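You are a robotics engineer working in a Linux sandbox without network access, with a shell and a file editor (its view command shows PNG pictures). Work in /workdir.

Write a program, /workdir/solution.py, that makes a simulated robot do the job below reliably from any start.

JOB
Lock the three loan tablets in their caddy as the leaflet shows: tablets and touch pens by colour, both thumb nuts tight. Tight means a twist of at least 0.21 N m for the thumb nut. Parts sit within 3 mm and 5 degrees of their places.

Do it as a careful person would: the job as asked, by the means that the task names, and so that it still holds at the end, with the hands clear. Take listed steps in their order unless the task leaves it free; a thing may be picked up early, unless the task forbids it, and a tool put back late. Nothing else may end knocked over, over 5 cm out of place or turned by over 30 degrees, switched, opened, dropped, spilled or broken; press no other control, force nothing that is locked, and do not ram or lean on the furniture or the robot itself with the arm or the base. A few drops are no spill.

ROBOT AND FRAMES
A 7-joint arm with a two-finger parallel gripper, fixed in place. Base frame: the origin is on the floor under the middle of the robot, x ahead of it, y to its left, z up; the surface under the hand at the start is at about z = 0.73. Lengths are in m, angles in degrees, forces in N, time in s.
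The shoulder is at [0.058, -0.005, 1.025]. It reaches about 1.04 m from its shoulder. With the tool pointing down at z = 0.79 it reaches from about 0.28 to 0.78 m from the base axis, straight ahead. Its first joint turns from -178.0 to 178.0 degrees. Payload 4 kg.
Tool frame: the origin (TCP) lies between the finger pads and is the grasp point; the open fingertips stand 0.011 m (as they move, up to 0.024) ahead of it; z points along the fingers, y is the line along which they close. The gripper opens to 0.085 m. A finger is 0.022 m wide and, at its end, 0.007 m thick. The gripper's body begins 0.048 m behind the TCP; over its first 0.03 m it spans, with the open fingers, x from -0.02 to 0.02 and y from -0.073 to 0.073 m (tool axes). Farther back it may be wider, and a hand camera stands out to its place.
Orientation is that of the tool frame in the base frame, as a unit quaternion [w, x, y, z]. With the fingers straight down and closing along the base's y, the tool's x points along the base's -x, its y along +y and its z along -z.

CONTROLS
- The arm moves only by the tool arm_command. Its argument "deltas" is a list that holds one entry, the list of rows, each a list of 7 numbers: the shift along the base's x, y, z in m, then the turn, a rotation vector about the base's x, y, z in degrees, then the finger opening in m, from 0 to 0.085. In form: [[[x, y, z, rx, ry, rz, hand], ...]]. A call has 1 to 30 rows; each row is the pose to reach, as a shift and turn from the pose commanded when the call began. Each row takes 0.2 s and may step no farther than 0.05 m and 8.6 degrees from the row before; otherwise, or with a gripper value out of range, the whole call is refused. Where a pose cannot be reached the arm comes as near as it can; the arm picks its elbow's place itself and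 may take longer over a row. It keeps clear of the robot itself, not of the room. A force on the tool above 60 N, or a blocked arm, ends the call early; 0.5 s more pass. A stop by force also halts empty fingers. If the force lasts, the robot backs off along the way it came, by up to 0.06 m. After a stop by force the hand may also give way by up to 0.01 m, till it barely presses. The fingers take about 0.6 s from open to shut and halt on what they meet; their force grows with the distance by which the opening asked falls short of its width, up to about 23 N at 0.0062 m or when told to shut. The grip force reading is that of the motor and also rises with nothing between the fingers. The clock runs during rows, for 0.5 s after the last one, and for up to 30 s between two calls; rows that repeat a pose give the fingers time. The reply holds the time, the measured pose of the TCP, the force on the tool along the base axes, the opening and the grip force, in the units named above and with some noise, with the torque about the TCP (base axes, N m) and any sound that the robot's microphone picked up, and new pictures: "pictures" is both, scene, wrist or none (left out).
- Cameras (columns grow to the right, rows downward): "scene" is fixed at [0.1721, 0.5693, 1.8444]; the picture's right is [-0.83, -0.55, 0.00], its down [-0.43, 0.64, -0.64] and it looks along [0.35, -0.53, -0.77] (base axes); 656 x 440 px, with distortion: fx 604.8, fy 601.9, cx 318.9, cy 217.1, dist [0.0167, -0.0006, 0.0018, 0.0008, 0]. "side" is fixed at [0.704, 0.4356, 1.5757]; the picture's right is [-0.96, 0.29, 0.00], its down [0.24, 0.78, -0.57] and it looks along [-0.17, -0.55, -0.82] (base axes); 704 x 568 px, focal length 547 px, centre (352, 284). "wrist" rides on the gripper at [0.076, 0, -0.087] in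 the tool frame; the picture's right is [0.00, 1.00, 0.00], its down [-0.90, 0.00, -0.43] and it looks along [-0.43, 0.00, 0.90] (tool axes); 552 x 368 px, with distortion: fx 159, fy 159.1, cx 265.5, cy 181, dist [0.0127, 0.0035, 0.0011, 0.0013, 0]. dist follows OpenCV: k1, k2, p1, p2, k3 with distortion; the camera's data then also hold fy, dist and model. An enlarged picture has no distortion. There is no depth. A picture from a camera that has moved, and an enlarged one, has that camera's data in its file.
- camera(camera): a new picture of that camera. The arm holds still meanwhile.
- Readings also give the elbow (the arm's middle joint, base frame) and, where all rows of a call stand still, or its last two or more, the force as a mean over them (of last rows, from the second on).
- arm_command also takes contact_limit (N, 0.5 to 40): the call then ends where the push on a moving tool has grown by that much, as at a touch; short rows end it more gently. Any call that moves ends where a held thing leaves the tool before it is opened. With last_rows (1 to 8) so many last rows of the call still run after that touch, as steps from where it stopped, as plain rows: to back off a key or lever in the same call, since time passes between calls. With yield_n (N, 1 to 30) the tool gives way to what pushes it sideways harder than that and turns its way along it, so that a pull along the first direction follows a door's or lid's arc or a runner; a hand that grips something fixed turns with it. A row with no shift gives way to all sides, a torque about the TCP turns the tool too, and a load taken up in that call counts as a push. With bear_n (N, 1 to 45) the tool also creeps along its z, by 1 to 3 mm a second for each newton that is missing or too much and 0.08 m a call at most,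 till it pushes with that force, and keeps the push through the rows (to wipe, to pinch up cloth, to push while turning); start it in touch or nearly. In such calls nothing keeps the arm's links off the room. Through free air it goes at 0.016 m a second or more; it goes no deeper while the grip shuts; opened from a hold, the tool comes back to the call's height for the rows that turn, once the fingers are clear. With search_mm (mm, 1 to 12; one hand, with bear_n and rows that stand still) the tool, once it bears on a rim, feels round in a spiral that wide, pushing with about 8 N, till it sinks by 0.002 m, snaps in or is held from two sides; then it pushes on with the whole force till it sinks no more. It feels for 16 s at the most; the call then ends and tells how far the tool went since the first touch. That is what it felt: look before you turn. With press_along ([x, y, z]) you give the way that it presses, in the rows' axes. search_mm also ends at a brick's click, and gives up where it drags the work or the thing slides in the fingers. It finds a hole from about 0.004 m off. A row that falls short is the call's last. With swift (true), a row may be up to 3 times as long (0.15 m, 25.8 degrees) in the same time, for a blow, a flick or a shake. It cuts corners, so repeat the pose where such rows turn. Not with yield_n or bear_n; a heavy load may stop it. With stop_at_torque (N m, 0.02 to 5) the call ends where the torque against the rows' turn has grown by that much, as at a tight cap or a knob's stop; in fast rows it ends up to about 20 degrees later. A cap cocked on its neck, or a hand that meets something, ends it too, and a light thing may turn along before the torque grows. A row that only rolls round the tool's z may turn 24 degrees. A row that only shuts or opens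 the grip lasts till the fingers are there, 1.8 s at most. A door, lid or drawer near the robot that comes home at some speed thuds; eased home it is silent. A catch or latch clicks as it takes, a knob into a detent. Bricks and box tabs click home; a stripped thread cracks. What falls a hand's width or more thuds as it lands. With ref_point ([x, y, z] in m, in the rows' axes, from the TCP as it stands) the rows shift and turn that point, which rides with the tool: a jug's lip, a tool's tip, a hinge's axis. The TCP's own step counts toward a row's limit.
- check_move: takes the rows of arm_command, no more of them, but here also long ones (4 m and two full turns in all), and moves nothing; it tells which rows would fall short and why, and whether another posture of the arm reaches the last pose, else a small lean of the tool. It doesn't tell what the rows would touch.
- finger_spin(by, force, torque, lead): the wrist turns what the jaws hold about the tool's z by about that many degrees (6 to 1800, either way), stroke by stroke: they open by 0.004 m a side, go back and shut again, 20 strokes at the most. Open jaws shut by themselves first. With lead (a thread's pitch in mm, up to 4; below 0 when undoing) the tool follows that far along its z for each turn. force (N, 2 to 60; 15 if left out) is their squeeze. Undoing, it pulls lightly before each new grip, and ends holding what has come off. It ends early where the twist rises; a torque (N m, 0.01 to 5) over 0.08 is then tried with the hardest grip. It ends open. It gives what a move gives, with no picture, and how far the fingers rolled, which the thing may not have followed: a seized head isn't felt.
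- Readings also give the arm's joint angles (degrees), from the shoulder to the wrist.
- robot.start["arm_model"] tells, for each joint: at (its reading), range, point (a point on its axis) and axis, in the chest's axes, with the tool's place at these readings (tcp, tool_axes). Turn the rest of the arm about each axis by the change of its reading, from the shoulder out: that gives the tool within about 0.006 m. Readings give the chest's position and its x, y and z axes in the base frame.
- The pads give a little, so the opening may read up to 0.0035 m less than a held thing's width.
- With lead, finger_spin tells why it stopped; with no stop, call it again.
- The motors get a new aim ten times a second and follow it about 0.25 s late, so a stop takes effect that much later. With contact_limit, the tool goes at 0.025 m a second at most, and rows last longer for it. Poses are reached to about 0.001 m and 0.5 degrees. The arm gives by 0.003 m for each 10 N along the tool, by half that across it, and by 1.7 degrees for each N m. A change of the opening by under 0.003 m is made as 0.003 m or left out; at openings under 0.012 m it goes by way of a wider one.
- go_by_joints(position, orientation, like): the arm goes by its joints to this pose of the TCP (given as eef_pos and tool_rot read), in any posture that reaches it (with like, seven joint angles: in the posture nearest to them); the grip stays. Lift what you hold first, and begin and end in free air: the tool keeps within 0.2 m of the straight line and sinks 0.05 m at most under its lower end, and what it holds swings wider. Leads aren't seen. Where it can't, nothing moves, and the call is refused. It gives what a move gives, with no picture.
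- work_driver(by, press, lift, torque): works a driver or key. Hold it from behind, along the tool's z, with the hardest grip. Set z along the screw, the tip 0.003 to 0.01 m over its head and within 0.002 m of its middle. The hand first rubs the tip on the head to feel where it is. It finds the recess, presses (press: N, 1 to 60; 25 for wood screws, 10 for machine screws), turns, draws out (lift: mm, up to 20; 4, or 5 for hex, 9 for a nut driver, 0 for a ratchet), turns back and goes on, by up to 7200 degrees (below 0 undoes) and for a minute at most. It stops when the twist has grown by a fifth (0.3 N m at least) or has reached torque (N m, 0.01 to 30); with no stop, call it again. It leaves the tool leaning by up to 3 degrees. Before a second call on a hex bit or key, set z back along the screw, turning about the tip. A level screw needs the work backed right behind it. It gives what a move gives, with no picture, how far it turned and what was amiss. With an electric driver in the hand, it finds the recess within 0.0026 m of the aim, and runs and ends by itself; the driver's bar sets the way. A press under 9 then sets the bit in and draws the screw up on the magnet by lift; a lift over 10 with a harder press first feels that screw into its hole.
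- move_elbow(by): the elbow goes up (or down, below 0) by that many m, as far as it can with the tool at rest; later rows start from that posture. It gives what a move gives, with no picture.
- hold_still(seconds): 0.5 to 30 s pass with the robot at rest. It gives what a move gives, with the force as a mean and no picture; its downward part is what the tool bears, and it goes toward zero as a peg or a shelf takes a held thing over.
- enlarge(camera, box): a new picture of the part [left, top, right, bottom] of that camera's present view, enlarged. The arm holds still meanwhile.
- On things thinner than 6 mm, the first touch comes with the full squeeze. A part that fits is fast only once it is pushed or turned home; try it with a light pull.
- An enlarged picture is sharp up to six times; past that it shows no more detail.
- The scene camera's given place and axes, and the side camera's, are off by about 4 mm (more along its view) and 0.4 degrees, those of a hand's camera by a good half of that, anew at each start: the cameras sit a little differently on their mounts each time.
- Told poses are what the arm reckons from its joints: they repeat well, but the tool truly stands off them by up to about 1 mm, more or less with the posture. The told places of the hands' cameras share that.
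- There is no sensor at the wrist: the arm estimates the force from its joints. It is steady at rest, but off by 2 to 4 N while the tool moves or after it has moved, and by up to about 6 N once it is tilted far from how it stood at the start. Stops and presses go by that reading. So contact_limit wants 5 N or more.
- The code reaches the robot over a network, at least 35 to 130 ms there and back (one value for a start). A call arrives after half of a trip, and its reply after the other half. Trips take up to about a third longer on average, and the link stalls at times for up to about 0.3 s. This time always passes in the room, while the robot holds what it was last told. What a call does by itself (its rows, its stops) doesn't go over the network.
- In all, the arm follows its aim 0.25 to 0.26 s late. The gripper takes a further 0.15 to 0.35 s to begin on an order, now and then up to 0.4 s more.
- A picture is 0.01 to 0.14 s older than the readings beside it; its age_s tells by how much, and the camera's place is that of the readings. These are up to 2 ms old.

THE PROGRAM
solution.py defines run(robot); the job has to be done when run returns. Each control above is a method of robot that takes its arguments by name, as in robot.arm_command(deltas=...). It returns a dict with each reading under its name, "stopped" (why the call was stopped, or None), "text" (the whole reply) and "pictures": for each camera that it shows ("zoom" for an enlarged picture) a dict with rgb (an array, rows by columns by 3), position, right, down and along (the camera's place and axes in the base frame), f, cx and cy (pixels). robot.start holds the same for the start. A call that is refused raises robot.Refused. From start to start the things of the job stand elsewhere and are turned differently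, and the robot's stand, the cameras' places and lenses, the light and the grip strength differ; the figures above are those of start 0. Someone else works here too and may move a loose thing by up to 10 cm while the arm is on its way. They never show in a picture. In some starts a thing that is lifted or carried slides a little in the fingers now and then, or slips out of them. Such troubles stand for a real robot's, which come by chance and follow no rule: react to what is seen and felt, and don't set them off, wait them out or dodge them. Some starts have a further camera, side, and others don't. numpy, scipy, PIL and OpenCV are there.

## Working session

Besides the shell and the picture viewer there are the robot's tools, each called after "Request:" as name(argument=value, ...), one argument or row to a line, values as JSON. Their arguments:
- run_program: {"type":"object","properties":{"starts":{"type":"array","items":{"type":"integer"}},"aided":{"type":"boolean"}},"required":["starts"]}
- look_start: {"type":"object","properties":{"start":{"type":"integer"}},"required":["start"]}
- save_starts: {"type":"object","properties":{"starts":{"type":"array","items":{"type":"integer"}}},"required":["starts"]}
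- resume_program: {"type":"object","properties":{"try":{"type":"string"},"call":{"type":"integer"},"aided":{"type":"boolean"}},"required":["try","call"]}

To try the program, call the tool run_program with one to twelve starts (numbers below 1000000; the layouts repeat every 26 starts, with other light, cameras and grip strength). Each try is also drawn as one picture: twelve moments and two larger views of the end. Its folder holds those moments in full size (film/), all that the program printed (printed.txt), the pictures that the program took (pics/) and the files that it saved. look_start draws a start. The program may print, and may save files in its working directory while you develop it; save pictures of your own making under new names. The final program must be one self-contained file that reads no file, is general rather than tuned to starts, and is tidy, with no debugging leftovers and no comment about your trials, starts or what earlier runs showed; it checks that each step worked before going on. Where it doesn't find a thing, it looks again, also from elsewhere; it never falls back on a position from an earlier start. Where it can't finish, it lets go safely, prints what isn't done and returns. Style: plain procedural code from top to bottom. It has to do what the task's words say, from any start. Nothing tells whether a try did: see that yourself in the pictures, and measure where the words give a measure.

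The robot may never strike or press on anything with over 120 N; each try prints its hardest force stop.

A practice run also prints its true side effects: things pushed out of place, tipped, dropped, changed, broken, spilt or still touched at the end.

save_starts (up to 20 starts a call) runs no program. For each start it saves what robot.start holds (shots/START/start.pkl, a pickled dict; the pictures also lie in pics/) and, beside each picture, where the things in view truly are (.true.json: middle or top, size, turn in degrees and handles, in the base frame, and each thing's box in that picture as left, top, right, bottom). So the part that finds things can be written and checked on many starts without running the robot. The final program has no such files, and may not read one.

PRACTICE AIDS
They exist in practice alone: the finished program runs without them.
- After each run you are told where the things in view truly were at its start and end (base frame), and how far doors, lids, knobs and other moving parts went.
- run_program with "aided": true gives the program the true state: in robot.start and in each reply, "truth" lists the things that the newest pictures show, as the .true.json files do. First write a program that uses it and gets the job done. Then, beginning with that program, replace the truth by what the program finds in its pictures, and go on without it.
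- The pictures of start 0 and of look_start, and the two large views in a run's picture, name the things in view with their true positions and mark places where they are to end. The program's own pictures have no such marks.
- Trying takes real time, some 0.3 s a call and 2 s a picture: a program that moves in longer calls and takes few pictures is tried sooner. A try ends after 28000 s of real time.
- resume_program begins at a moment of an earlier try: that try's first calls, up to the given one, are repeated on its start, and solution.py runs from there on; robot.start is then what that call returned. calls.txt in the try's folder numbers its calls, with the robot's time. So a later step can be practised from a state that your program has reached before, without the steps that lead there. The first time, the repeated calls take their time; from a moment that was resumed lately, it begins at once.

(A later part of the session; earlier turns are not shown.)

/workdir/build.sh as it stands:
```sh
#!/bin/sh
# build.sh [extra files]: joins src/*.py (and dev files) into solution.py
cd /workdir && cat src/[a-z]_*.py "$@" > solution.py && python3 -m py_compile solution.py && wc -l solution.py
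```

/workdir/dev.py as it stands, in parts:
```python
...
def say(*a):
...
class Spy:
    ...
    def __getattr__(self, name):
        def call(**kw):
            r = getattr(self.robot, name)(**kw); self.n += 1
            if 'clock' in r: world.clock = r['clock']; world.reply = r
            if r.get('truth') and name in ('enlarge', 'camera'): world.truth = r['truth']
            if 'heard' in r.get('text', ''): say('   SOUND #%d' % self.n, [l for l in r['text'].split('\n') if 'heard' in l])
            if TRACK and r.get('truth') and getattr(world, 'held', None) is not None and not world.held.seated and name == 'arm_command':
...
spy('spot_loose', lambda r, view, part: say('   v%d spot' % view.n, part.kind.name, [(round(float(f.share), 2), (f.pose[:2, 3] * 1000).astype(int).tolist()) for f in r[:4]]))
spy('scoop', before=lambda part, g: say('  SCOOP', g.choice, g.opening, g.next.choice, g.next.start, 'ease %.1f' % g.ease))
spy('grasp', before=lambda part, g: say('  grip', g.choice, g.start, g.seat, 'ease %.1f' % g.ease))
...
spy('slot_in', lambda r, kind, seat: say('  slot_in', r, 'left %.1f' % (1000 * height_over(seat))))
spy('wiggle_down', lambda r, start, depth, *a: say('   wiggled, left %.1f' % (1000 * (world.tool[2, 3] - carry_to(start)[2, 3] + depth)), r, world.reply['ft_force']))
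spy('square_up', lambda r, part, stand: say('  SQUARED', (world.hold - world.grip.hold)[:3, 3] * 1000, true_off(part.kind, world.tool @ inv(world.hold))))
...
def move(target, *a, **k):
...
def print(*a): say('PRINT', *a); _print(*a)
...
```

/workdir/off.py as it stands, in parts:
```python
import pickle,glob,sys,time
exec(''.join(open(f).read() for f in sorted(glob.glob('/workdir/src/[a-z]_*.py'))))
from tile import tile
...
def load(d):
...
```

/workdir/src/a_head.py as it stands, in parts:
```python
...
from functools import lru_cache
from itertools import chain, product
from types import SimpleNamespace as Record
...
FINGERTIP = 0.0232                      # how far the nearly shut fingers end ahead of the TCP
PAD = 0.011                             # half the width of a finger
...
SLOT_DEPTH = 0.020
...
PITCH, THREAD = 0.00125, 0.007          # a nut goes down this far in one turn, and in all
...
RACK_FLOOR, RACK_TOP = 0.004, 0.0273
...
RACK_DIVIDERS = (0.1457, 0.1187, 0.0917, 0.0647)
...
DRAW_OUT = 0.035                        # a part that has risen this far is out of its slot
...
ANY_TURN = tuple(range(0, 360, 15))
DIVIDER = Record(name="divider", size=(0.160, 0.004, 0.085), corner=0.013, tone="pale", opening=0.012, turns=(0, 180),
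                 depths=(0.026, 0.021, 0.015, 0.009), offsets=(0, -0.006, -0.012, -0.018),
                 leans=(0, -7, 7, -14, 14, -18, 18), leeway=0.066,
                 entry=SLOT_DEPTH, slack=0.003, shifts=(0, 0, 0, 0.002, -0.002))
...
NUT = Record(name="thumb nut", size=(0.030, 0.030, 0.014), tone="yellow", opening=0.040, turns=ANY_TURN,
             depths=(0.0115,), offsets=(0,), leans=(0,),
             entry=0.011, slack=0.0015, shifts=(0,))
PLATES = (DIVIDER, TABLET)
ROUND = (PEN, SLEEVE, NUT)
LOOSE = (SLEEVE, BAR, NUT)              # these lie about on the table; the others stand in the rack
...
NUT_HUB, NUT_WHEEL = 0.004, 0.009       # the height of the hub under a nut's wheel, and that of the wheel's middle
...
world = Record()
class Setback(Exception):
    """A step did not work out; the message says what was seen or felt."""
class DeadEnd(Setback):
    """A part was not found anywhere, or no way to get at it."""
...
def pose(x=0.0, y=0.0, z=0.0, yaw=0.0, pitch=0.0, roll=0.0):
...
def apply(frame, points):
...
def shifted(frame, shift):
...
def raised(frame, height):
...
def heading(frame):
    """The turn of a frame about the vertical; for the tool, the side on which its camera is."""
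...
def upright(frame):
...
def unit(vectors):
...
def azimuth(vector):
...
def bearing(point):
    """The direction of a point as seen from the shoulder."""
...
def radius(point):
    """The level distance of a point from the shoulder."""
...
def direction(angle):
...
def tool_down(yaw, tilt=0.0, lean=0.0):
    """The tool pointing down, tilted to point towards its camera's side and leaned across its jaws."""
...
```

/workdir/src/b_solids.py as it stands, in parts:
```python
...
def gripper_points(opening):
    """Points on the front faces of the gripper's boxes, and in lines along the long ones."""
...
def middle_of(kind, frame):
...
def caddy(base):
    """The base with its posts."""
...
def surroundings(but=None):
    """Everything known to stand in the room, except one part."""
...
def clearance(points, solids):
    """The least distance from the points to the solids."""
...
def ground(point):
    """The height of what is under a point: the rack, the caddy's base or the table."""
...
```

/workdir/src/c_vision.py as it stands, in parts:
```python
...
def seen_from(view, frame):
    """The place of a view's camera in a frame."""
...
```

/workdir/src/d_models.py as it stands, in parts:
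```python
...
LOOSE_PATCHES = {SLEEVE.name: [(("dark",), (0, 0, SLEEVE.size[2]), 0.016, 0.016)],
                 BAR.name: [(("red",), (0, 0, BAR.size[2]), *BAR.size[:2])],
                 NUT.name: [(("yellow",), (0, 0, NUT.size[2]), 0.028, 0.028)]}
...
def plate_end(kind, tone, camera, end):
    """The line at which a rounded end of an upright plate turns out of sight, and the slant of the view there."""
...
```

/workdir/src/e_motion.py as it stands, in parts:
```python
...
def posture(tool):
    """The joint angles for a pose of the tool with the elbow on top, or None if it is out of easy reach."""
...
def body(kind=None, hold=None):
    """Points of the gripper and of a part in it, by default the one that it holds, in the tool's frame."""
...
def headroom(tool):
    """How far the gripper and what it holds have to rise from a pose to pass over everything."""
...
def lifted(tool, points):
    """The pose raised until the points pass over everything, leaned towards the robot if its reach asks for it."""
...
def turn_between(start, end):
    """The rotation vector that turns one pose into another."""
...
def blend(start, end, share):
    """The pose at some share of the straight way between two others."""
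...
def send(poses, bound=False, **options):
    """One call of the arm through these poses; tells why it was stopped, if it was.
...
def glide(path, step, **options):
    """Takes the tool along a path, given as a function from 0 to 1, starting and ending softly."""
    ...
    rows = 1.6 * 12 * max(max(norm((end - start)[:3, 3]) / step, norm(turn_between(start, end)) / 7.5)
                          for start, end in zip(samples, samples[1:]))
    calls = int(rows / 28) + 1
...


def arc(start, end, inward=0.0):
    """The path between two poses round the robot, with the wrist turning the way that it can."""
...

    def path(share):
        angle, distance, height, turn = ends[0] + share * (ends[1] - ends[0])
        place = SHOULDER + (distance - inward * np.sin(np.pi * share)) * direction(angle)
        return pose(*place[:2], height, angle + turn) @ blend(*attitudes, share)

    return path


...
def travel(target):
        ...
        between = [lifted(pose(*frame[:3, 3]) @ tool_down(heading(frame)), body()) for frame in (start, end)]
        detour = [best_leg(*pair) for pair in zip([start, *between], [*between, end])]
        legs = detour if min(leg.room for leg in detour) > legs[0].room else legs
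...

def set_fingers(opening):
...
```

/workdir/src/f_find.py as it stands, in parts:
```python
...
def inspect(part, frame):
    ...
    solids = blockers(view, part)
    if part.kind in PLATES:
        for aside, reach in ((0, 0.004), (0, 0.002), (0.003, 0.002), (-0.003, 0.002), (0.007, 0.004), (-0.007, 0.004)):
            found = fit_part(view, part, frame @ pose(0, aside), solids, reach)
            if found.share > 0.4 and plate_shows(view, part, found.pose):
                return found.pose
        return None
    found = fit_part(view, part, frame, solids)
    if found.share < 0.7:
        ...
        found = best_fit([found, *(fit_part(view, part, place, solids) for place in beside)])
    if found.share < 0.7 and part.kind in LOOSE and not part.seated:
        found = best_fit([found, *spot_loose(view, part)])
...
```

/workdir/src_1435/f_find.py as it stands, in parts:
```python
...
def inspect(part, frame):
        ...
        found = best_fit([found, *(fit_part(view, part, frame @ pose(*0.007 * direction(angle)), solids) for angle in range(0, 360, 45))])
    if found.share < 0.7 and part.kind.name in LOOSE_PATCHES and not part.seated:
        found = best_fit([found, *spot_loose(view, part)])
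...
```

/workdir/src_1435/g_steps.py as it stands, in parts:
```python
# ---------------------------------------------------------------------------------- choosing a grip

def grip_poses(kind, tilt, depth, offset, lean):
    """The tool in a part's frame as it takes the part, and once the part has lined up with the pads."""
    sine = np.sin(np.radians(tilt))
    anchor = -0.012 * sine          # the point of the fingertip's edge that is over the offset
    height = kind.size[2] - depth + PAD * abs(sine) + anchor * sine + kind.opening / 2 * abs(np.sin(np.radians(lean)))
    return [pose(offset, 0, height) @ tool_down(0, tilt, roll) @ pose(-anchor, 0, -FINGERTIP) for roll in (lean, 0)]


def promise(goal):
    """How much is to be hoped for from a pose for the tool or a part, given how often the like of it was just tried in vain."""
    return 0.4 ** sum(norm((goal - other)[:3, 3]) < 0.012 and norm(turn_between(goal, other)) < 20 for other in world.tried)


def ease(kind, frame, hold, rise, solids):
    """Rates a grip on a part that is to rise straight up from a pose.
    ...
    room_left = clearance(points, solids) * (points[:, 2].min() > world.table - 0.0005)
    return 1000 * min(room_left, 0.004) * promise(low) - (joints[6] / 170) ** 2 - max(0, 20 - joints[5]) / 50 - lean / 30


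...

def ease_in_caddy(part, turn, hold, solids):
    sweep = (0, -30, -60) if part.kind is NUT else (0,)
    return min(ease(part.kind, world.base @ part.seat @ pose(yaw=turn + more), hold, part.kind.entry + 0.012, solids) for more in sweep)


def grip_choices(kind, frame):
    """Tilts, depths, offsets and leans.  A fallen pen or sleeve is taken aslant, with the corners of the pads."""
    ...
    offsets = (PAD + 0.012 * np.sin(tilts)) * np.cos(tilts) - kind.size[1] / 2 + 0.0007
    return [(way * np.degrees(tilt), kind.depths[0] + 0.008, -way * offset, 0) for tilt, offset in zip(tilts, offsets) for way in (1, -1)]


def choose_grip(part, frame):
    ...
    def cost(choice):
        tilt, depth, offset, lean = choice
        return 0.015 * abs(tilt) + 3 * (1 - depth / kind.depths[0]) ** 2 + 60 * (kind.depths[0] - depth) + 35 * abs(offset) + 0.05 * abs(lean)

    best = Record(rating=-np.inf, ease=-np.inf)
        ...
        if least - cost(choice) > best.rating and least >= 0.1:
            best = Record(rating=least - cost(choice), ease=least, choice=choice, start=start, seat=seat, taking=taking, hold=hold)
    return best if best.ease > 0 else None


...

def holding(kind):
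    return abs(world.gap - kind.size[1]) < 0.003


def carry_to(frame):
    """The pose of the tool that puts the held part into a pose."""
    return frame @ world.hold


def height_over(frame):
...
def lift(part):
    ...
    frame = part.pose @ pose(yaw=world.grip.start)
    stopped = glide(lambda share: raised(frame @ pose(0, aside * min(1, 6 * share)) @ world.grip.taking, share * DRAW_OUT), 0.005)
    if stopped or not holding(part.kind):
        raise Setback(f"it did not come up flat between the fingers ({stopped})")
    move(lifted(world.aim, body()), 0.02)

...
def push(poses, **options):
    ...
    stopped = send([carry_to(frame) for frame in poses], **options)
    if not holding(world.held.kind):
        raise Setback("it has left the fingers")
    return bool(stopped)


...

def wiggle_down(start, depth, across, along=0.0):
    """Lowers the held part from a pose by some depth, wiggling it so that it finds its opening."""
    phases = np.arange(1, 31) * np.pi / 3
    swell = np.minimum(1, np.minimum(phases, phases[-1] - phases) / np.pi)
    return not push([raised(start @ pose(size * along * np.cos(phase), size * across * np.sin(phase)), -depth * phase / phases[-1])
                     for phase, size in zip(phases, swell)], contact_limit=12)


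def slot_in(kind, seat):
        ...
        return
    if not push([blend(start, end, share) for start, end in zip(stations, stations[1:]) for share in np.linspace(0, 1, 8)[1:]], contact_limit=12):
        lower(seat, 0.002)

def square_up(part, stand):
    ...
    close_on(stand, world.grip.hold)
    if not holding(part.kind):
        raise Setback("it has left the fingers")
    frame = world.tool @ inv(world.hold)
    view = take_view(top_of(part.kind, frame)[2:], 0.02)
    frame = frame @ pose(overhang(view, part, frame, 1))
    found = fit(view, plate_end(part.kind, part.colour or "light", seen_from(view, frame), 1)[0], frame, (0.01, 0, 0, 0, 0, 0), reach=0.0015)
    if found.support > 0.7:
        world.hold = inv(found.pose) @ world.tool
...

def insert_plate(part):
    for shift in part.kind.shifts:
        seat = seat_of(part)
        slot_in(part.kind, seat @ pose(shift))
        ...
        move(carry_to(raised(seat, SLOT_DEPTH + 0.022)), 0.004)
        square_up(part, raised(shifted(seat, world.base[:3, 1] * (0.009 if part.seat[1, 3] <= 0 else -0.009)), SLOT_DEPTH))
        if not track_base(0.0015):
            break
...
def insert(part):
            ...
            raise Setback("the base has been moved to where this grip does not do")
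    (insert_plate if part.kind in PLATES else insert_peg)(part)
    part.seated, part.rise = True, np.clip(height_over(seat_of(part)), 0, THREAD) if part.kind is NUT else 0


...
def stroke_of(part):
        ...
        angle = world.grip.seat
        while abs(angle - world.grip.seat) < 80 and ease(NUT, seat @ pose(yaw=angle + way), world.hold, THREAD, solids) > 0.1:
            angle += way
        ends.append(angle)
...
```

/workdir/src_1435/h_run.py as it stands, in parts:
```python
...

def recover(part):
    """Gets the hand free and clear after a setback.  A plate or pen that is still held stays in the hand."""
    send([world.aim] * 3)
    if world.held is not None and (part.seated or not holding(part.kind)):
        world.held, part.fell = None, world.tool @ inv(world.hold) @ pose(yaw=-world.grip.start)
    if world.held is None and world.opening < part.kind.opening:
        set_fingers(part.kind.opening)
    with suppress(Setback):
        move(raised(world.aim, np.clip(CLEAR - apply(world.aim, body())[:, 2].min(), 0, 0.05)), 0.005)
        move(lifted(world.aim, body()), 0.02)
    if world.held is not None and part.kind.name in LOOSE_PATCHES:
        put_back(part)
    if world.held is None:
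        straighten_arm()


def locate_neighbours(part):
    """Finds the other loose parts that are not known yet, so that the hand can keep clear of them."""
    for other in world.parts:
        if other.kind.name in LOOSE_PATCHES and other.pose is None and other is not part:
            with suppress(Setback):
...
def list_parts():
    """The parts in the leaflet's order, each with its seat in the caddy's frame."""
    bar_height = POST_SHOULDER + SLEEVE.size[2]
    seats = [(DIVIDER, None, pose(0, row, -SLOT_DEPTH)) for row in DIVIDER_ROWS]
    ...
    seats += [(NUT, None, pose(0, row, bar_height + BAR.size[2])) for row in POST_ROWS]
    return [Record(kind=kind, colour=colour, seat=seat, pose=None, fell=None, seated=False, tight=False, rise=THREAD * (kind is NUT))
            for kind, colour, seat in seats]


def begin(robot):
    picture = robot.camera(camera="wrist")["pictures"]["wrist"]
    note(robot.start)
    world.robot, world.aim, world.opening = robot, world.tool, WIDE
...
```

```bash
cd /workdir && cat > /tmp/tidy3.py <<'EOF'
import sys; sys.path.insert(0,'/workdir')
from sub import *
G='g_steps'
sub(G,'''# ---------------------------------------------------------------------------------- choosing a grip
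''','''# ---------------------------------------------------------------------------------- choosing a grip
# A grip tells the tool's pose in the part's frame as it takes the part (taking) and as it carries it (hold),
# and by how much that frame is turned where the part is taken (start) and in the caddy (seat).  A grip with
# no seat only brings the part to a pose (stand) from which it can be taken there.
''')
func(G,'grip_poses','''
def grip_poses(kind, tilt, depth, offset, lean):
    """The tool in a part's frame as it takes the part, and once the part has lined up with the pads."""
    sine = np.sin(np.radians(tilt))
    anchor = -0.012 * sine          # the point of the fingertip's edge that is over the offset
    height = kind.size[2] - depth + PAD * abs(sine) + anchor * sine
    height += kind.opening / 2 * abs(np.sin(np.radians(lean)))
    return [pose(offset, 0, height) @ tool_down(0, tilt, roll) @ pose(-anchor, 0, -FINGERTIP) for roll in (lean, 0)]
''')
func(G,'promise','''
def promise(goal):
    """How much to hope for from a pose of the tool or a part, by how often the like of it was just tried in vain."""
    alike = [norm((goal - other)[:3, 3]) < 0.012 and norm(turn_between(goal, other)) < 20 for other in world.tried]
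    return 0.4 ** sum(alike)
''')
sub(G,'''    return 1000 * min(room_left, 0.004) * promise(low) - (joints[6] / 170) ** 2 - max(0, 20 - joints[5]) / 50 - lean / 30
''','''    awkwardness = (joints[6] / 170) ** 2 + max(0, 20 - joints[5]) / 50 + lean / 30
    return 1000 * min(room_left, 0.004) * promise(low) - awkwardness
''')
func(G,'ease_in_caddy','''
def ease_in_caddy(part, turn, hold, solids):
    """Rates a grip on a part in its seat; a nut needs room for a stroke as well."""
    seats = [world.base @ part.seat @ pose(yaw=turn + more) for more in ((0, -30, -60) if part.kind is NUT else (0,))]
    return min(ease(part.kind, seat, hold, part.kind.entry + 0.012, solids) for seat in seats)
''')
sub(G,'''    return [(way * np.degrees(tilt), kind.depths[0] + 0.008, -way * offset, 0) for tilt, offset in zip(tilts, offsets) for way in (1, -1)]
''','''    return [(way * np.degrees(tilt), kind.depths[0] + 0.008, -way * offset, 0)
            for tilt, offset in zip(tilts, offsets) for way in (1, -1)]
''')
sub(G,'''        return 0.015 * abs(tilt) + 3 * (1 - depth / kind.depths[0]) ** 2 + 60 * (kind.depths[0] - depth) + 35 * abs(offset) + 0.05 * abs(lean)
''','''        shallowness = 3 * (1 - depth / kind.depths[0]) ** 2 + 60 * (kind.depths[0] - depth)
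        return 0.015 * abs(tilt) + shallowness + 35 * abs(offset) + 0.05 * abs(lean)
''')
sub(G,'''            best = Record(rating=least - cost(choice), ease=least, choice=choice, start=start, seat=seat, taking=taking, hold=hold)
''','''            best = Record(rating=least - cost(choice), ease=least, choice=choice,
                          start=start, seat=seat, taking=taking, hold=hold)
''')
sub(G,'''def holding(kind):
    return abs(world.gap - kind.size[1]) < 0.003
''','''def holding(kind):
    """Whether the fingers stand as far apart as such a part is wide."""
    return abs(world.gap - kind.size[1]) < 0.003


def check_hold():
    if not holding(world.held.kind):
        raise Setback("it has left the fingers")
''')
sub(G,'''    stopped = glide(lambda share: raised(frame @ pose(0, aside * min(1, 6 * share)) @ world.grip.taking, share * DRAW_OUT), 0.005)
    if stopped or not holding(part.kind):
        raise Setback(f"it did not come up flat between the fingers ({stopped})")
''','''
    def path(share):
        return raised(frame @ pose(0, aside * min(1, 6 * share)) @ world.grip.taking, share * DRAW_OUT)

    if glide(path, 0.005) or not holding(part.kind):
        raise Setback("it did not come up between the fingers")
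''')
sub(G,'''    if not holding(world.held.kind):
        raise Setback("it has left the fingers")
    return bool(stopped)
''','''    check_hold()
    return bool(stopped)
''')
sub(G,'''    if not holding(world.held.kind):
        raise Setback("it has left the fingers")
    return height_over(frame)
''','''    check_hold()
    return height_over(frame)
''')
sub(G,'''    if not holding(part.kind):
        raise Setback("it has left the fingers")
''','''    check_hold()
''')
func(G,'wiggle_down','''
def wiggle_down(start, depth, across, along=0.0):
    """Lowers the held part from a pose by some depth, wiggling it to find its opening; tells whether it got there."""
    phases = np.arange(1, 31) * np.pi / 3
    swell = np.minimum(1, np.minimum(phases, phases[-1] - phases) / np.pi)
    shifts = zip(swell * along * np.cos(phases), swell * across * np.sin(phases), depth * phases / phases[-1])
    return not push([raised(start @ pose(x, y), -down) for x, y, down in shifts], contact_limit=12)
''')
sub(G,'''    if not push([blend(start, end, share) for start, end in zip(stations, stations[1:]) for share in np.linspace(0, 1, 8)[1:]], contact_limit=12):
''','''    way = [blend(start, end, share) for start, end in pairwise(stations) for share in np.linspace(0, 1, 8)[1:]]
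    if not push(way, contact_limit=12):
''')
sub(G,'''    found = fit(view, plate_end(part.kind, part.colour or "light", seen_from(view, frame), 1)[0], frame, (0.01, 0, 0, 0, 0, 0), reach=0.0015)
''','''    end, _ = plate_end(part.kind, part.colour or "light", seen_from(view, frame), 1)
    found = fit(view, end, frame, (0.01, 0, 0, 0, 0, 0), reach=0.0015)
''')
sub(G,'''def insert_plate(part):
''','''def insert_plate(part):
    """Puts a plate into its slot; if it does not go in, it is squared up on the base beside the slot."""
''')
sub(G,'''        square_up(part, raised(shifted(seat, world.base[:3, 1] * (0.009 if part.seat[1, 3] <= 0 else -0.009)), SLOT_DEPTH))
''','''        inwards = world.base[:3, 1] * (1 if part.seat[1, 3] <= 0 else -1)
        square_up(part, raised(shifted(seat, 0.009 * inwards), SLOT_DEPTH))
''')
sub(G,'''    (insert_plate if part.kind in PLATES else insert_peg)(part)
    part.seated, part.rise = True, np.clip(height_over(seat_of(part)), 0, THREAD) if part.kind is NUT else 0
''','''    if part.kind in PLATES:
        insert_plate(part)
    else:
        insert_peg(part)
    part.seated = True
    part.rise = np.clip(height_over(seat_of(part)), 0, THREAD) if part.kind is NUT else 0
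''')
sub(G,'part.kind.name in LOOSE_PATCHES','part.kind in LOOSE')
sub(G,'''        while abs(angle - world.grip.seat) < 80 and ease(NUT, seat @ pose(yaw=angle + way), world.hold, THREAD, solids) > 0.1:
''','''        while (abs(angle - world.grip.seat) < 80
               and ease(NUT, seat @ pose(yaw=angle + way), world.hold, THREAD, solids) > 0.1):
''')
sub('a_','from itertools import chain, product','from itertools import chain, pairwise, product')
sub('e_','for start, end in zip(samples, samples[1:]))','for start, end in pairwise(samples))')
sub('e_','for pair in zip([start, *between], [*between, end])]','for pair in pairwise([start, *between, end])]')

H='h_run'
func(H,'recover','''
def recover(part):
    """Gets the hand free and clear after a setback.  A plate or pen that is still held stays in the hand."""
    for height in (0.05, 0.0):      # the second round sees whether the part has stayed in the rising hand
        send([world.aim] * 3)
        if world.held is not None and (part.seated or not holding(part.kind)):
            world.held, part.fell = None, world.tool @ inv(world.hold) @ pose(yaw=-world.grip.start)
        if world.held is None and world.opening < part.kind.opening:
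            set_fingers(part.kind.opening)
        with suppress(Setback):
            move(raised(world.aim, np.clip(headroom(world.aim), 0, height)), 0.005)
            move(lifted(world.aim, body()), 0.02)
    if world.held is not None and part.kind in LOOSE:
        put_back(part)
    if world.held is None:
        straighten_arm()
''')
sub(H,'other.kind.name in LOOSE_PATCHES','other.kind in LOOSE')
sub(H,'part.kind.name in LOOSE_PATCHES','part.kind in LOOSE')
sub(H,'''    """The parts in the leaflet's order, each with its seat in the caddy's frame."""
''','''    """The parts in the leaflet's order.

    Each has its seat in the caddy's frame, its last seen pose, a slot in the rack to go back to (home) and its
    pose as it last left the fingers outside the caddy (fell).  A nut's rise is how far it has yet to go down."""
''')
sub(H,'''    return [Record(kind=kind, colour=colour, seat=seat, pose=None, fell=None, seated=False, tight=False, rise=THREAD * (kind is NUT))
            for kind, colour, seat in seats]
''','''    return [Record(kind=kind, colour=colour, seat=seat, pose=None, home=None, fell=None,
                   seated=False, tight=False, rise=THREAD * (kind is NUT)) for kind, colour, seat in seats]
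''')
sub(H,'''def begin(robot):
''','''def begin(robot):
    """Sets out with nothing known but the robot's readings and its hand camera's data."""
''')
EOF
python3 /tmp/tidy3.py
cat > src/g_tumbled.py <<'EOF'
# ------------------------------------------------------ parts that have fallen or lie out of reach

def scoop_of(kind, turn, tilt, depth, offset, lean):
    """A grip on the top edge of a plate that lies on its y side: the jaws come aslant, the lower pad under the edge.

    As they shut and rise, the plate swings up on its bottom edge until it lies between the pads."""
    _, width, height = kind.size
    slant, deepest = np.radians(lean), depth + PAD * abs(np.sin(np.radians(tilt)))
    opening = max(kind.opening, (width + 0.002 + deepest * np.sin(slant)) / np.cos(slant))
    edge, tool = pose(offset, 0, height), pose(z=-depth) @ tool_down(turn, tilt) @ pose(z=-FINGERTIP)
    taking = edge @ pose(0, width / 2, roll=lean) @ pose(0, 0.0012 - opening / 2) @ tool
    return Record(opening=round(opening, 3), lean=lean, deepest=deepest, lever=np.array([0, 0, height - 0.01]),
                  taking=taking, hold=pose(yaw=turn) @ edge @ tool, seat=None)


def scoop_path(frame, grip, share):
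    """The tool on its way in (share from -1 to 0) and on its way up (0 to 1)."""
    if share < 0:
        back = (frame @ pose(roll=grip.lean))[:3, 2]
        return shifted(frame @ grip.taking, -share * (grip.deepest + 0.006) * back)
    swing = apply(pose(roll=share * grip.lean), grip.lever) - grip.lever
    return raised(shifted(frame @ grip.taking, frame[:3, :3] @ swing * [0.8, 0.8, 1]), 0.004 * share)


def scoop_ease(frame, grip, solids):
    """Rates a scoop by the room round the gripper in mm, up to 4."""
    tools, points = [scoop_path(frame, grip, share) for share in (0, -1, 0.5, 1)], gripper_points(grip.opening)
    if any(posture(tool) is None for tool in tools) or clearance(apply(tools[0], points[::5]), solids) < 0.001:
        return 0.0
    room_left = clearance(np.vstack([apply(tool, points) for tool in tools]), solids)
    return 1000 * min(room_left, 0.004) * promise(tools[0])


def choose_scoop(part):
    """The best grip by which a fallen plate can be stood on the rack, with the grip that it gets there, or None."""
    kind, flip = part.kind, 180 * (part.pose[2, 1] > 0)
    frame, (_, width, height) = part.pose @ pose(yaw=flip), kind.size
    stand = world.rack @ pose(0, RACK_DIVIDERS[0] - 0.01, RACK_TOP, 180 * (world.rack[:, 0] @ world.base[:, 0] < 0))
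    table = pose(), [-2, -2, 0], [2, 2, world.table]
    solids, at_stand = near(surroundings(part), frame) + [table], near(surroundings(part), stand)
    under_edge = np.array([(side, width / 2 + 0.005, height - 0.002) for side in (-PAD, PAD)])
    overhanging = [offset for offset in np.linspace(-1, 1, 13) * kind.leeway
                   if clearance(apply(frame @ pose(offset), under_edge), solids) > 0.001]
    next_grip = choose_grip(part, stand) if overhanging else None
    if next_grip is None:
        return None
    stand = stand @ pose(yaw=next_grip.start)
    turns = kind.turns if kind is DIVIDER else [next_grip.seat + flip]
    leans = [lean for lean in (0, 20, 40, 50, 58) if 30 < np.degrees(np.arcsin(frame[2, 2])) + lean < 110]

    def cost(choice):
        _, tilt, depth, offset, lean = choice
        return 0.02 * abs(tilt) + 250 * (0.013 - depth) + 25 * abs(offset) + 0.01 * lean

    best, rating = None, -np.inf
    for choice in sorted(product(turns, range(-32, 33, 8), (0.013, 0.009), overhanging, leans), key=cost):
        if rating > 4 - cost(choice):
            break
        grip = scoop_of(kind, *choice)
        grip.ease = scoop_ease(frame, grip, solids)
        if grip.ease > max(1, rating + cost(choice)) and ease(kind, stand, grip.hold, DRAW_OUT, at_stand) > 0.1:
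            grip.frame, grip.stand, grip.next = frame, stand, next_grip
            best, rating = grip, grip.ease - cost(choice)
    return best


def scoop(part, grip):
    """Picks up a fallen plate and changes to the usual grip, as if it had come from the rack."""
    frame, world.opening = grip.frame, grip.opening
    world.tried.append(frame @ grip.taking)
    travel(scoop_path(frame, grip, -1))
    move(scoop_path(frame, grip, 0), 0.002, contact_limit=8)
    set_fingers(0.0)
    stopped = glide(lambda share: scoop_path(frame, grip, share), 0.003, bound=True)
    move(raised(world.aim, 0.015), 0.003)
    if stopped or not holding(part.kind):
        raise Setback("it did not come up between the fingers")
    world.held, world.hold, world.grip, world.tried = part, grip.hold, grip.next, []
    part.pose, part.fell = part.home @ pose(yaw=heading(grip.stand) - heading(part.home) - grip.next.start), None
    travel(carry_to(raised(grip.stand, 0.022)))
    square_up(part, grip.stand)


def moving_grip(hold, stand, rating):
    """A grip that only brings a round part to another pose outside the caddy."""
    return Record(ease=rating, choice=(0, 0.02, 0, 0), start=0, seat=None, stand=stand, taking=hold, hold=hold)


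def choose_tipping(part, frame):
    """The best grip by which a nut is tipped a quarter turn: from hub up onto its rim, or from its rim upright."""
    wheel, axis = apply(frame, (0, 0, NUT_WHEEL)), frame[:3, 2]
    solids, hub_up = near(surroundings(part), frame), axis[2] < -0.7
    height, off_middle = (NUT.size[0] / 2, 0.0085) if hub_up else (NUT_WHEEL, -0.001)
    best = None
    for yaw, tilt, way in product(ANY_TURN if hub_up else [azimuth(axis)], (50, 58, 65), (1, -1)):
        level = inv(frame) @ pose(*wheel, yaw)
        tipped = pose(*wheel[:2], ground(wheel) + height, yaw, -90) @ inv(level)
        hold = level @ tool_down(90 + 90 * way, way * tilt) @ pose(way * off_middle, 0, 0.004 - FINGERTIP)
        rating = min(ease(NUT, end, hold, DRAW_OUT, solids) for end in (frame, tipped)) - 0.02 * (tilt - 50)
        if rating > (0.1 + 2 * hub_up if best is None else best.ease) and (not hub_up or choose_tipping(part, tipped)):
            best = moving_grip(hold, tipped, rating)
    return best


def open_place(part):
    """The place on the table before the rack that has most room for a part."""
    solids = surroundings(part)

    def worth(place):
        return min(clearance(place[None] + [0, 0, 0.01], solids), 0.1) + 0.2 * min(radius(place), 0.5)

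    return max(apply(world.rack, list(product((-0.18, -0.21, -0.24), np.arange(-0.25, 0.21, 0.05), (0,)))), key=worth)


def choose_carry(part):
    """The best grip by which a fallen round part can be taken as it lies and laid down in the open, or None."""
    kind, frame, place = part.kind, part.pose, open_place(part)
    width, _, height = kind.size
    lying = frame[2, 2] > -0.7
    underside = pose(width / 2, 0, height / 2, pitch=-90) if lying else pose(z=height, roll=180)
    stands = [pose(*place[:2], world.table, bearing(place) + turn) @ inv(underside) for turn in (0, 180, 90, 270)]
    stands = [stand for stand in stands if (choose_tipping if kind is NUT else choose_grip)(part, stand)]
    if not stands:
        return None
    at_start, at_stand = near(surroundings(part), frame), near(surroundings(part), pose(*place))

    def cost(choice):
        _, tilt, offset, lean = choice
        return 0.02 * abs(tilt) + 30 * abs(offset) + 0.05 * abs(lean)

    turns, offsets = ((0, 180), height * np.linspace(-0.3, 0.3, 5)) if lying else (ANY_TURN, (0,))
    best, rating = None, -np.inf
    for choice in sorted(product(turns, range(-45, 46, 15), offsets, np.linspace(-900, 900, 5) * width), key=cost):
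        if rating > 4 - cost(choice):
            break
        turn, tilt, offset, lean = choice
        depth = height - 0.0007 - 0.007 * abs(np.sin(np.radians(lean)))
        hold = underside @ pose(yaw=turn) @ grip_poses(kind, tilt, depth, offset, lean)[0]
        start = ease(kind, frame, hold, DRAW_OUT, at_start)
        for stand in stands if start > 0.1 else []:
            least = min(start, ease(kind, stand, hold, DRAW_OUT, at_stand))
            if least > max(0.1, rating + cost(choice)):
                best, rating = moving_grip(hold, stand, least), least - cost(choice)
    return best


def plan_grip(part):
    """A grip that takes a part to its seat, or else one that leaves it where it can be taken there; or None."""
    grip = choose_grip(part, part.pose)
    if grip is not None or part.pose[2, 2] > 0.7 and part.kind not in PLATES or upright(part.pose):
        return grip
    if part.kind in PLATES:
        return choose_scoop(part)
    if part.kind is NUT:
        grip = choose_tipping(part, part.pose)
    return choose_carry(part) if grip is None and part.kind in ROUND else grip


def layer(part, inset, spacing, level):
    """Points all over a part's most level section, short of its rim; level 0 is its middle and 1 its upper face."""
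    size, up = np.array(part.kind.size), np.arange(3) == abs(part.pose[2, :3]).argmax()
    halves = np.maximum(size / 2 - inset, 0) * ~up
    grid = np.array(list(product(*[np.linspace(-half, half, int(2 * half / spacing + 1.99)) for half in halves])))
    return apply(part.pose, grid + (0, 0, size[2] / 2) + level * up * np.sign(part.pose[2, :3]) * size / 2)


def slide_of(part, along, across, turn):
    """The motion, as a function from 0 to 1, that slides a part along and across itself and turns it."""
    level = pose(*middle_of(part.kind, part.pose), azimuth(part.pose[:3, np.argmax(part.kind.size)]))
    return lambda share: level @ pose(share * along, share * across, yaw=share * turn) @ inv(level)


def pushes(part, way):
    """Places, turns and tilts at which the shut fingers stand behind a part and meet it with a steep face."""
    course = abs(unit(way) @ part.pose[:3, :3]) + 1e-6
    extents = np.array(part.kind.size) / 2 / course
    if course[extents.argmin()] < 0.9:
        return []
    behind = middle_of(part.kind, part.pose) - unit(way) * extents.min() + [0, 0, 0.0027]
    stances = [(side, tilt, 0.010) for tilt, side in product((0, 10, -10, 20, -20), (90, -90))]
    stances += [(180 * (tilt > 0), tilt, 0.005) for tilt in (10, -10, 20, -20, 30)]
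    return [(behind - unit(way) * gap, azimuth(way) + side, tilt) for side, tilt, gap in stances]


def choose_press(part, slide, solids):
    """The pose from which the shut fingers go down to slide a part, or None.

    For a straight way they get behind it.  Else they press on it, far back, lest its front edge catch on a slot."""
    middle = middle_of(part.kind, part.pose)
    way = apply(slide(1), middle) - middle
    places = [place for place in layer(part, 0.007, 0.015, 1)
              if all(ground(apply(slide(share), place)) == ground(middle) for share in (0, 1))]

    def cost(choice):
        place, yaw, tilt = choice
        ahead, aside = (place - middle) @ way, np.cross(place - middle, way)[2]
        awkwardness = 0.0005 * abs(tilt) + 0.00003 * abs(yaw - bearing(middle))
        return (2 * ahead + abs(aside)) / (norm(way) + 0.001) + awkwardness

    yaws = bearing(middle) + np.arange(-150, 151, 30)
    presses = sorted(product(places, yaws, (0, 10, -10, 20, -20, 30, 40, 50)), key=cost)
    for place, yaw, tilt in (pushes(part, way) if abs(heading(slide(1))) < 1 else []) + presses:
        tool = pose(*place) @ tool_down(yaw, tilt) @ pose(PAD * np.sign(tilt), 0, -FINGERTIP)
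        if all(posture(frame) is not None and clearance(apply(frame, gripper_points(0.0)), solids) > 0.0025
               for frame in (slide(share) @ tool for share in (0, 0.5, 1))):
            return tool
    return None


def free_slides(part, solids):
    """The slides, shortest first, on which a part meets nothing and stays on what it lies on."""
    middle, points = middle_of(part.kind, part.pose), layer(part, 0.003, 0.005, 0)
    sizes = (0.02, 0.04, 0.06, 0.08, 0.11), (0.015, 0.03, 0.045, 0.06, 0.08), (15, 30, 45, 60, 90)
    motions = sorted(product(*[(0, *values, *-np.array(values)) for values in sizes]),
                     key=lambda motion: abs(motion[0]) + 2.5 * abs(motion[1]) + abs(motion[2]) ** 0.5 / 30)
    for slide in [slide_of(part, *motion) for motion in motions[1:]]:
        end = apply(slide(1), middle)
        if (all(ground(end + 0.012 * direction(angle)) == ground(middle) for angle in (0, 90, 180, 270))
                and all(clearance(apply(slide(step / 8), points), solids) > 0.0008 for step in range(8, 0, -1))):
            yield slide


def make_room(part):
    """Slides a part by the shortest free way to where it can be gripped."""
    start, solids = part.pose, near(surroundings(part), part.pose)
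    for slide in free_slides(part, solids):
        tool = choose_press(part, slide, solids) if promise(slide(1) @ start) == 1 else None
        part.pose = slide(1) @ start
        grip = None if tool is None else plan_grip(part)
        part.pose = start
        if grip is not None and grip.ease > 2.5:
            world.opening = 0.0
            world.tried.append(slide(1) @ start)
            travel(raised(tool, 0.015))
            glide(arc(world.aim, raised(tool, -0.004)), 0.002, bound=True)
            glide(lambda share: raised(slide(share) @ tool, -0.004), 0.003, bound=True, contact_limit=25)
            part.pose = world.tool @ inv(tool) @ start
            return move(raised(world.aim, 0.03), 0.005)
    raise DeadEnd("there is no room or reach to grip it")


EOF
for f in src/[a-z]_*.py; do awk -v f=$(basename $f) 'length($0)>120{print f":"NR": "$0}' $f; done
python3 - <<'EOF'
s=open('/workdir/dev.py').read()
s=s.replace("            if 'clock' in r: world.clock = r['clock']; world.reply = r\n","            if 'clock' in r: world.clock = r['clock']; world.reply = r\n            if 'joint angles' in r: world.joints = r['joint angles']\n")
s=s.replace("say('  SCOOP', g.choice, g.opening","say('  SCOOP', g.lean, g.opening")
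open('/workdir/dev.py','w').write(s)
EOF
sh build.sh; ls *.py; cat tplan.py | head -60; cat off.py | head -40
```

```text
2124 solution.py
col.py
dev.py
e1.py
e2.py
e3.py
ed1.py
geo1.py
geo2.py
geo3.py
geo4.py
lay.py
lib0.py
lv.py
mkds.py
off.py
p.py
rs.py
solution.py
stn.py
stn2.py
stop1.py
stop2.py
sub.py
t1.py
t10.py
t11.py
t13.py
t2.py
t24.py
t3.py
t30.py
t31.py
t32.py
t4.py
t5.py
t6.py
t7.py
t8.py
t9.py
tb.py
tb24.py
tbar.py
tcov.py
tcov2.py
tcov3.py
te.py
tend.py
tgeo.py
tile.py
tl.py
tnut.py
tpl.py
tpl2.py
tpl3.py
tpl4.py
tplan.py
track.py
track2.py
track3.py
track4.py
tri.py
ts.py
tseat.py
tseat2.py
tstray.py
ttab.py
ttab2.py
ttip.py
x.py
x2.py
x_edges.py
x_resume.py
x_scoop.py
xdrop.py
xfall.py
xgo.py
xonly.py
xtab.py
from off import *
import json
from multiprocessing import Pool
def layout(i):
    T={}
    for f in glob.glob(f'shots/{i}/pics/*.true.json'):
        for t in json.load(open(f))['things']: T[(t['name'],tuple(t['centre']))]=t
    T=list(T.values()); reset(); g,tb,tr=truth_frames(T)
    if len(g('loan tablet'))!=3: print(i,'tablets',len(g('loan tablet')))
    world.base,world.rack=tb,tr
    for p,r in zip(parts_of(DIVIDER),RACK_DIVIDERS): p.pose=tr@pose(0,r,RACK_FLOOR)
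    for p in parts_of(TABLET): p.pose=tr@pose(0,dict(pink=.0325,yellow=0,teal=-.0325)[p.colour],RACK_FLOOR)
    for p in parts_of(PEN): p.pose=tr@pose(*RACK_PENS[dict(yellow=0,pink=1,teal=2)[p.colour]],RACK_FLOOR)
    for k,n in ((SLEEVE,'spacer sleeve'),(BAR,'lock bar'),(NUT,'thumb nut')):
        for p,t in zip(parts_of(k),g(n)): p.pose=pose(*t['centre'][:2],.73,t['yaw'])
def one(i):
    layout(i); out='%2d '%i; t=time.time()
    for p in world.parts:
        if p.pose is None: out+=' ??'; continue
        try:
            gr=choose_grip(p,p.pose); c=gr.choice
            out+=' %s%d,%d,%d%s:%.1f'%(p.kind.name[0] if p.kind not in (PEN,NUT) else p.kind.name[6].upper(),c[0],c[1]*1000,c[2]*1000,',L%d'%c[3] if c[3] else '',gr.ease)
        except AttributeError as e: out+=' FAIL('+p.kind.name+')'
        p.seated=True
    return out+' %.0fs'%(time.time()-t)
if __name__=='__main__':
    with Pool(4) as P:
        for o in P.map(one,[int(a) for a in sys.argv[1:]] or range(26)): print(o)
import pickle,glob,sys,time
exec(''.join(open(f).read() for f in sorted(glob.glob('/workdir/src/[a-z]_*.py'))))
from tile import tile
np.set_printoptions(precision=2,suppress=True,linewidth=200)
def dif(a,b):
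    d=inv(b)@a; return np.r_[d[:3,3]*1000,np.degrees(np.arctan2(d[1,0],d[0,0]))]
def truth_frames(T):
    g=lambda n:[t for t in T if t['name']==n]
    b=g('caddy base')[0]; tb=pose(*b['centre'][:2],.756,b['yaw']+90)@pose(.014)
    tabs=g('loan tablet'); tr=pose(*np.mean([t['centre'] for t in tabs],0)[:2],.73,(tabs[0]['yaw']+180)%180-90)
    return g,tb,tr
def reset():
    world.eye=CAMERA_MOUNT.copy(); world.table=TABLE; world.rack=world.base=world.held=world.hold=None; world.parts=list_parts(); world.tried=[]; world.gap=world.opening=WIDE
def load(d):
    L=pickle.load(open(d+'/log.pkl','rb')); T=L[0]['truth']; reset()
    w=L[0]['pics']['wrist']; world.camera_bias=(told_camera(w)@inv(CAMERA_MOUNT))[:3,3]-L[0]['r']['eef_pos']
    V={}
    for l in L[1:]:
        v=as_view(l['pic']); v.rgb=l['pic']['rgb']; V.setdefault(l['tag'],[]).append(v)
    return (V,*truth_frames(T))
def draw(v,outline,frame,solids=(),k=2,col=(0,255,0),im=None):
    if im is None: im=cv2.resize(v.rgb[:,:,::-1],None,fx=k,fy=k,interpolation=cv2.INTER_CUBIC)
    P=apply(frame,outline[:,:3]); s=in_sight(v,P,solids)
    for q,o in zip(project(v,P),s):
        if abs(q).max()<3000: cv2.circle(im,(int((k*q[0]+(k-1)/2)*8),int((k*q[1]+(k-1)/2)*8)),7,col if o else (0,0,255),-1,cv2.LINE_AA,3)
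    return im
```

```bash
cd /workdir && export OMP_NUM_THREADS=1 OPENBLAS_NUM_THREADS=1 && cat > teq.py <<'EOF'
import glob,json,pickle,sys,time,numpy as np
def ns(d):
    n={}; exec(''.join(open(f).read() for f in sorted(glob.glob(d+'/[a-z]_*.py'))),n); return n
A,B=ns(sys.argv[1]),ns('src')
def setup(n,i):
    T={}
    for f in glob.glob(f'shots/{i}/pics/*.true.json'):
        for t in json.load(open(f))['things']: T[(t['name'],tuple(t['centre']))]=t
    T=list(T.values()); g=lambda x:[t for t in T if t['name']==x]; pose=n['pose']; w=n['world']
    w.eye=n['CAMERA_MOUNT'].copy(); w.table=.73; w.held=w.hold=None; w.parts=n['list_parts'](); w.tried=[]; w.gap=w.opening=.085
    b=g('caddy base')[0]; w.base=pose(*b['centre'][:2],.756,b['yaw']+90)@pose(.014)
    tabs=g('loan tablet'); w.rack=tr=pose(*np.mean([t['centre'] for t in tabs],0)[:2],.73,(tabs[0]['yaw']+180)%180-90)
    P=w.parts
    for p,r in zip(P[:4],n['RACK_DIVIDERS']): p.pose=p.home=tr@pose(0,r,.004)
    for p,r in zip(P[4:7],n['RACK_TABLETS']): p.pose=p.home=tr@pose(0,r,.004)
    for p,r in zip(P[7:10],n['RACK_PENS']): p.pose=tr@pose(*r,.004)
    for ps,x in ((P[10:12],'spacer sleeve'),(P[12:13],'lock bar'),(P[13:],'thumb nut')):
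        for p,t in zip(ps,g(x)): p.pose=pose(*t['centre'][:2],.73,t['yaw'])
    return w
def outcome(n,i,idx,rel):
    w=setup(n,i); p=w.parts[idx]
    for q in w.parts[:idx]: q.seated=True
    if rel is not None: p.pose=w.rack@rel
    if p.pose is None: return 'none',np.zeros(1)
    g=n['plan_grip'](p)
    if g is not None: return ('grip' if g.seat is not None else 'move'),np.r_[g.taking.ravel(),g.hold.ravel(),g.ease]
    out=[]
    for f in ('travel','glide','move'): n[f]=lambda *a,**k: out.append(a[0]) if not callable(a[0]) else None
    w.tool=w.aim=np.eye(4)
    try: n['make_room'](p)
    except n['DeadEnd']: return 'dead',np.zeros(1)
    return 'slide',np.r_[out[0].ravel(),w.tried[-1].ravel()]
pose=A['pose']; r=np.random.default_rng(int(sys.argv[2])); t0=time.time(); tally={}
cases=[(24,12,None),(3,7,None),(7,13,None)]
for k in range(60):
    i=int(r.integers(26)); kind=k%5; yaw=r.uniform(-180,180); x,y=r.uniform(-.2,.15),r.uniform(.23,.27)*r.choice([1,-.4])
    if kind==0: cases.append((i,int(r.integers(2,4)),pose(r.uniform(-.03,.03),.11,.0293,yaw)@pose(roll=90)@pose(z=-.0425)))
    if kind==1: cases.append((i,8,pose(x,y,.0045,yaw,90)@pose(z=-.055)))
    if kind==2: cases.append((i,11,pose(x,y,.009,yaw,90)@pose(z=-.018)))
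    if kind==3: cases.append((i,14,pose(x,y,.014,yaw,roll=180)))
    if kind==4: cases.append((i,14,pose(x,y,.015,yaw,90)@pose(z=-.007)))
for c in cases:
    if time.time()-t0>420: break
    a,b=outcome(A,*c),outcome(B,*c)
    same=a[0]==b[0] and np.allclose(a[1],b[1],atol=1e-6)
    tally[a[0],same]=tally.get((a[0],same),0)+1
    if not same: print(c[:2],a[0],b[0],flush=True)
print(tally)
EOF
(python3 teq.py src_1435 1 > /tmp/e1.txt 2>&1 &) ; timeout 560 python3 teq.py src_1435 2; cat /tmp/e1.txt
```

```text
(13, 3) slide slide
{('slide', True): 4, ('grip', True): 14, ('dead', True): 10, ('move', True): 34, ('slide', False): 1}
```

```bash
cd /workdir && sleep 45; cat /tmp/e1.txt; cat tstray.py | head -40; cat ttab.py | head -40
```

```text
from lv import *
import re
from multiprocessing import Pool
def cases(pattern):
    for d in sorted(glob.glob(pattern)):
        for l in open(d+'/printed.txt'):
            m=re.match(r'DROP .* (\d+) h .* views (\d+) .* at \[([^\]]*)\] yaw \S+ tilt (\d+)',l)
            if m: yield d,int(m.group(1)),int(m.group(2)),np.array([float(x) for x in m.group(3).split()])/1000,int(m.group(4))
def one(c):
    d,idx,n,at,tilt=c; L=logged(d); V=[restore(L[k]) for k in range(n,n+4)]; part=world.parts[idx]; t=time.time()
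    F=spot_stray(part,V); at=apply(world.rack,at); at[2]+=0
    out='%s %s tilt %d:'%(d[5:],part.kind.name,tilt)
    for f in F[:1]+[f for f in F if norm(f.pose[:3,3]-F[0].pose[:3,3])>.12][:1]:
        out+=' | %s tilt %.0f sh %.2f su %.2f'%(np.round((apply(f.pose,(0,0,part.kind.size[2]/2))-at)*1000,1),np.degrees(np.arccos(f.pose[2,2])),f.share,f.support)
    if len(sys.argv)>2:
        ims=[]
        for v in V:
            g=evidence(v,part)[...,0]; im=cv2.resize((v.rgb[:,:,::-1]*(0.5+g[:,:,None]*.9)).astype(np.uint8),None,fx=2,fy=2)
            if F: draw(v,silhouette(part,seen_from(v,F[0].pose)),F[0].pose,blockers(v,part),im=im)
            ims.append(im)
        return out,ims
    return out+' %.0fs'%(time.time()-t),[]
if __name__=='__main__':
    C=list(cases('runs/%s*'%sys.argv[1]))
    if len(sys.argv)>2: C=[c for c in C if '%s:%d'%(c[0].split('start')[1],c[1]) in sys.argv[2].split(',')]
    ims=[]
    with Pool(2) as P:
        for o,i in P.imap(one,C): print(o,flush=True); ims+=i
    if ims: tile(ims,'pics/t.png',4,300)
from lv import *
import re
from multiprocessing import Pool
def cases(pat='runs/066_*'):
    for d in sorted(glob.glob(pat)):
        falls=[(int(m.group(1)),int(m.group(2))) for m in re.finditer(r'FALL .*tablet idx (\d+) call (\d+)',open(d+'/printed.txt').read())]
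        L=logged(d)
        for k,(idx,call) in enumerate(falls):
            end=falls[k+1][1] if k+1<len(falls) else 1e9
            ns=[n for n,l in enumerate(L) if call<l['call']<end and l['tag']=='search_stray/views_about']
            if ns: yield d,idx,ns[0]
def true_tab(l,idx):
    restore(l); T=[t for t in l['truth'] if t['name']=='loan tablet']
    others=[middle_of(TABLET,place_of(p)) for k,p in enumerate(world.parts) if p.kind is TABLET and k!=idx]
    T=[t for t in T if all(norm(t['centre']-o)>0.005 for o in others)]
    return T[0] if T else None
def one(c):
    d,idx,n=c; L=logged(d); ns=[k for k in range(n,n+4) if L[k]['tag']=='search_stray/views_about']
    tr=[t for t in (true_tab(L[k],idx) for k in ns) if t]
    V=[restore(L[k]) for k in ns]; part=world.parts[idx]; t=time.time()
    F=spot_stray(part,V)
    out='%s %d v%d'%(d[5:],idx,n)+(' tilt %d'%tr[0]['tilt'] if tr else ' ?')
    for f in F[:2]:
        out+=' | %s tilt %.0f sh %.2f su %.2f'%(np.round((middle_of(TABLET,f.pose)-(tr[0]['centre'] if tr else 0))*1000,1),np.degrees(np.arccos(f.pose[2,2])),f.share,f.support)
    ims=[]
    for v in V:
        g=evidence(v,part)[...,0]; im=cv2.resize((v.rgb[:,:,::-1]*(0.65+g[:,:,None]*.7)).astype(np.uint8),None,fx=2,fy=2)
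        if F: draw(v,silhouette(part,seen_from(v,F[0].pose)),F[0].pose,blockers(v,part),im=im)
        ims.append(im)
    return out+' %.0fs'%(time.time()-t),ims
if __name__=='__main__':
    C=list(cases(*sys.argv[2:3]))
    if len(sys.argv)>1 and sys.argv[1]!='all': C=[C[int(k)] for k in sys.argv[1].split(',')]
    ims=[]
    with Pool(2) as P:
        for o,i in P.imap(one,C): print(o,flush=True); ims+=i
    tile(ims,'pics/t.png',4,300 if len(ims)<=20 else 220)
```

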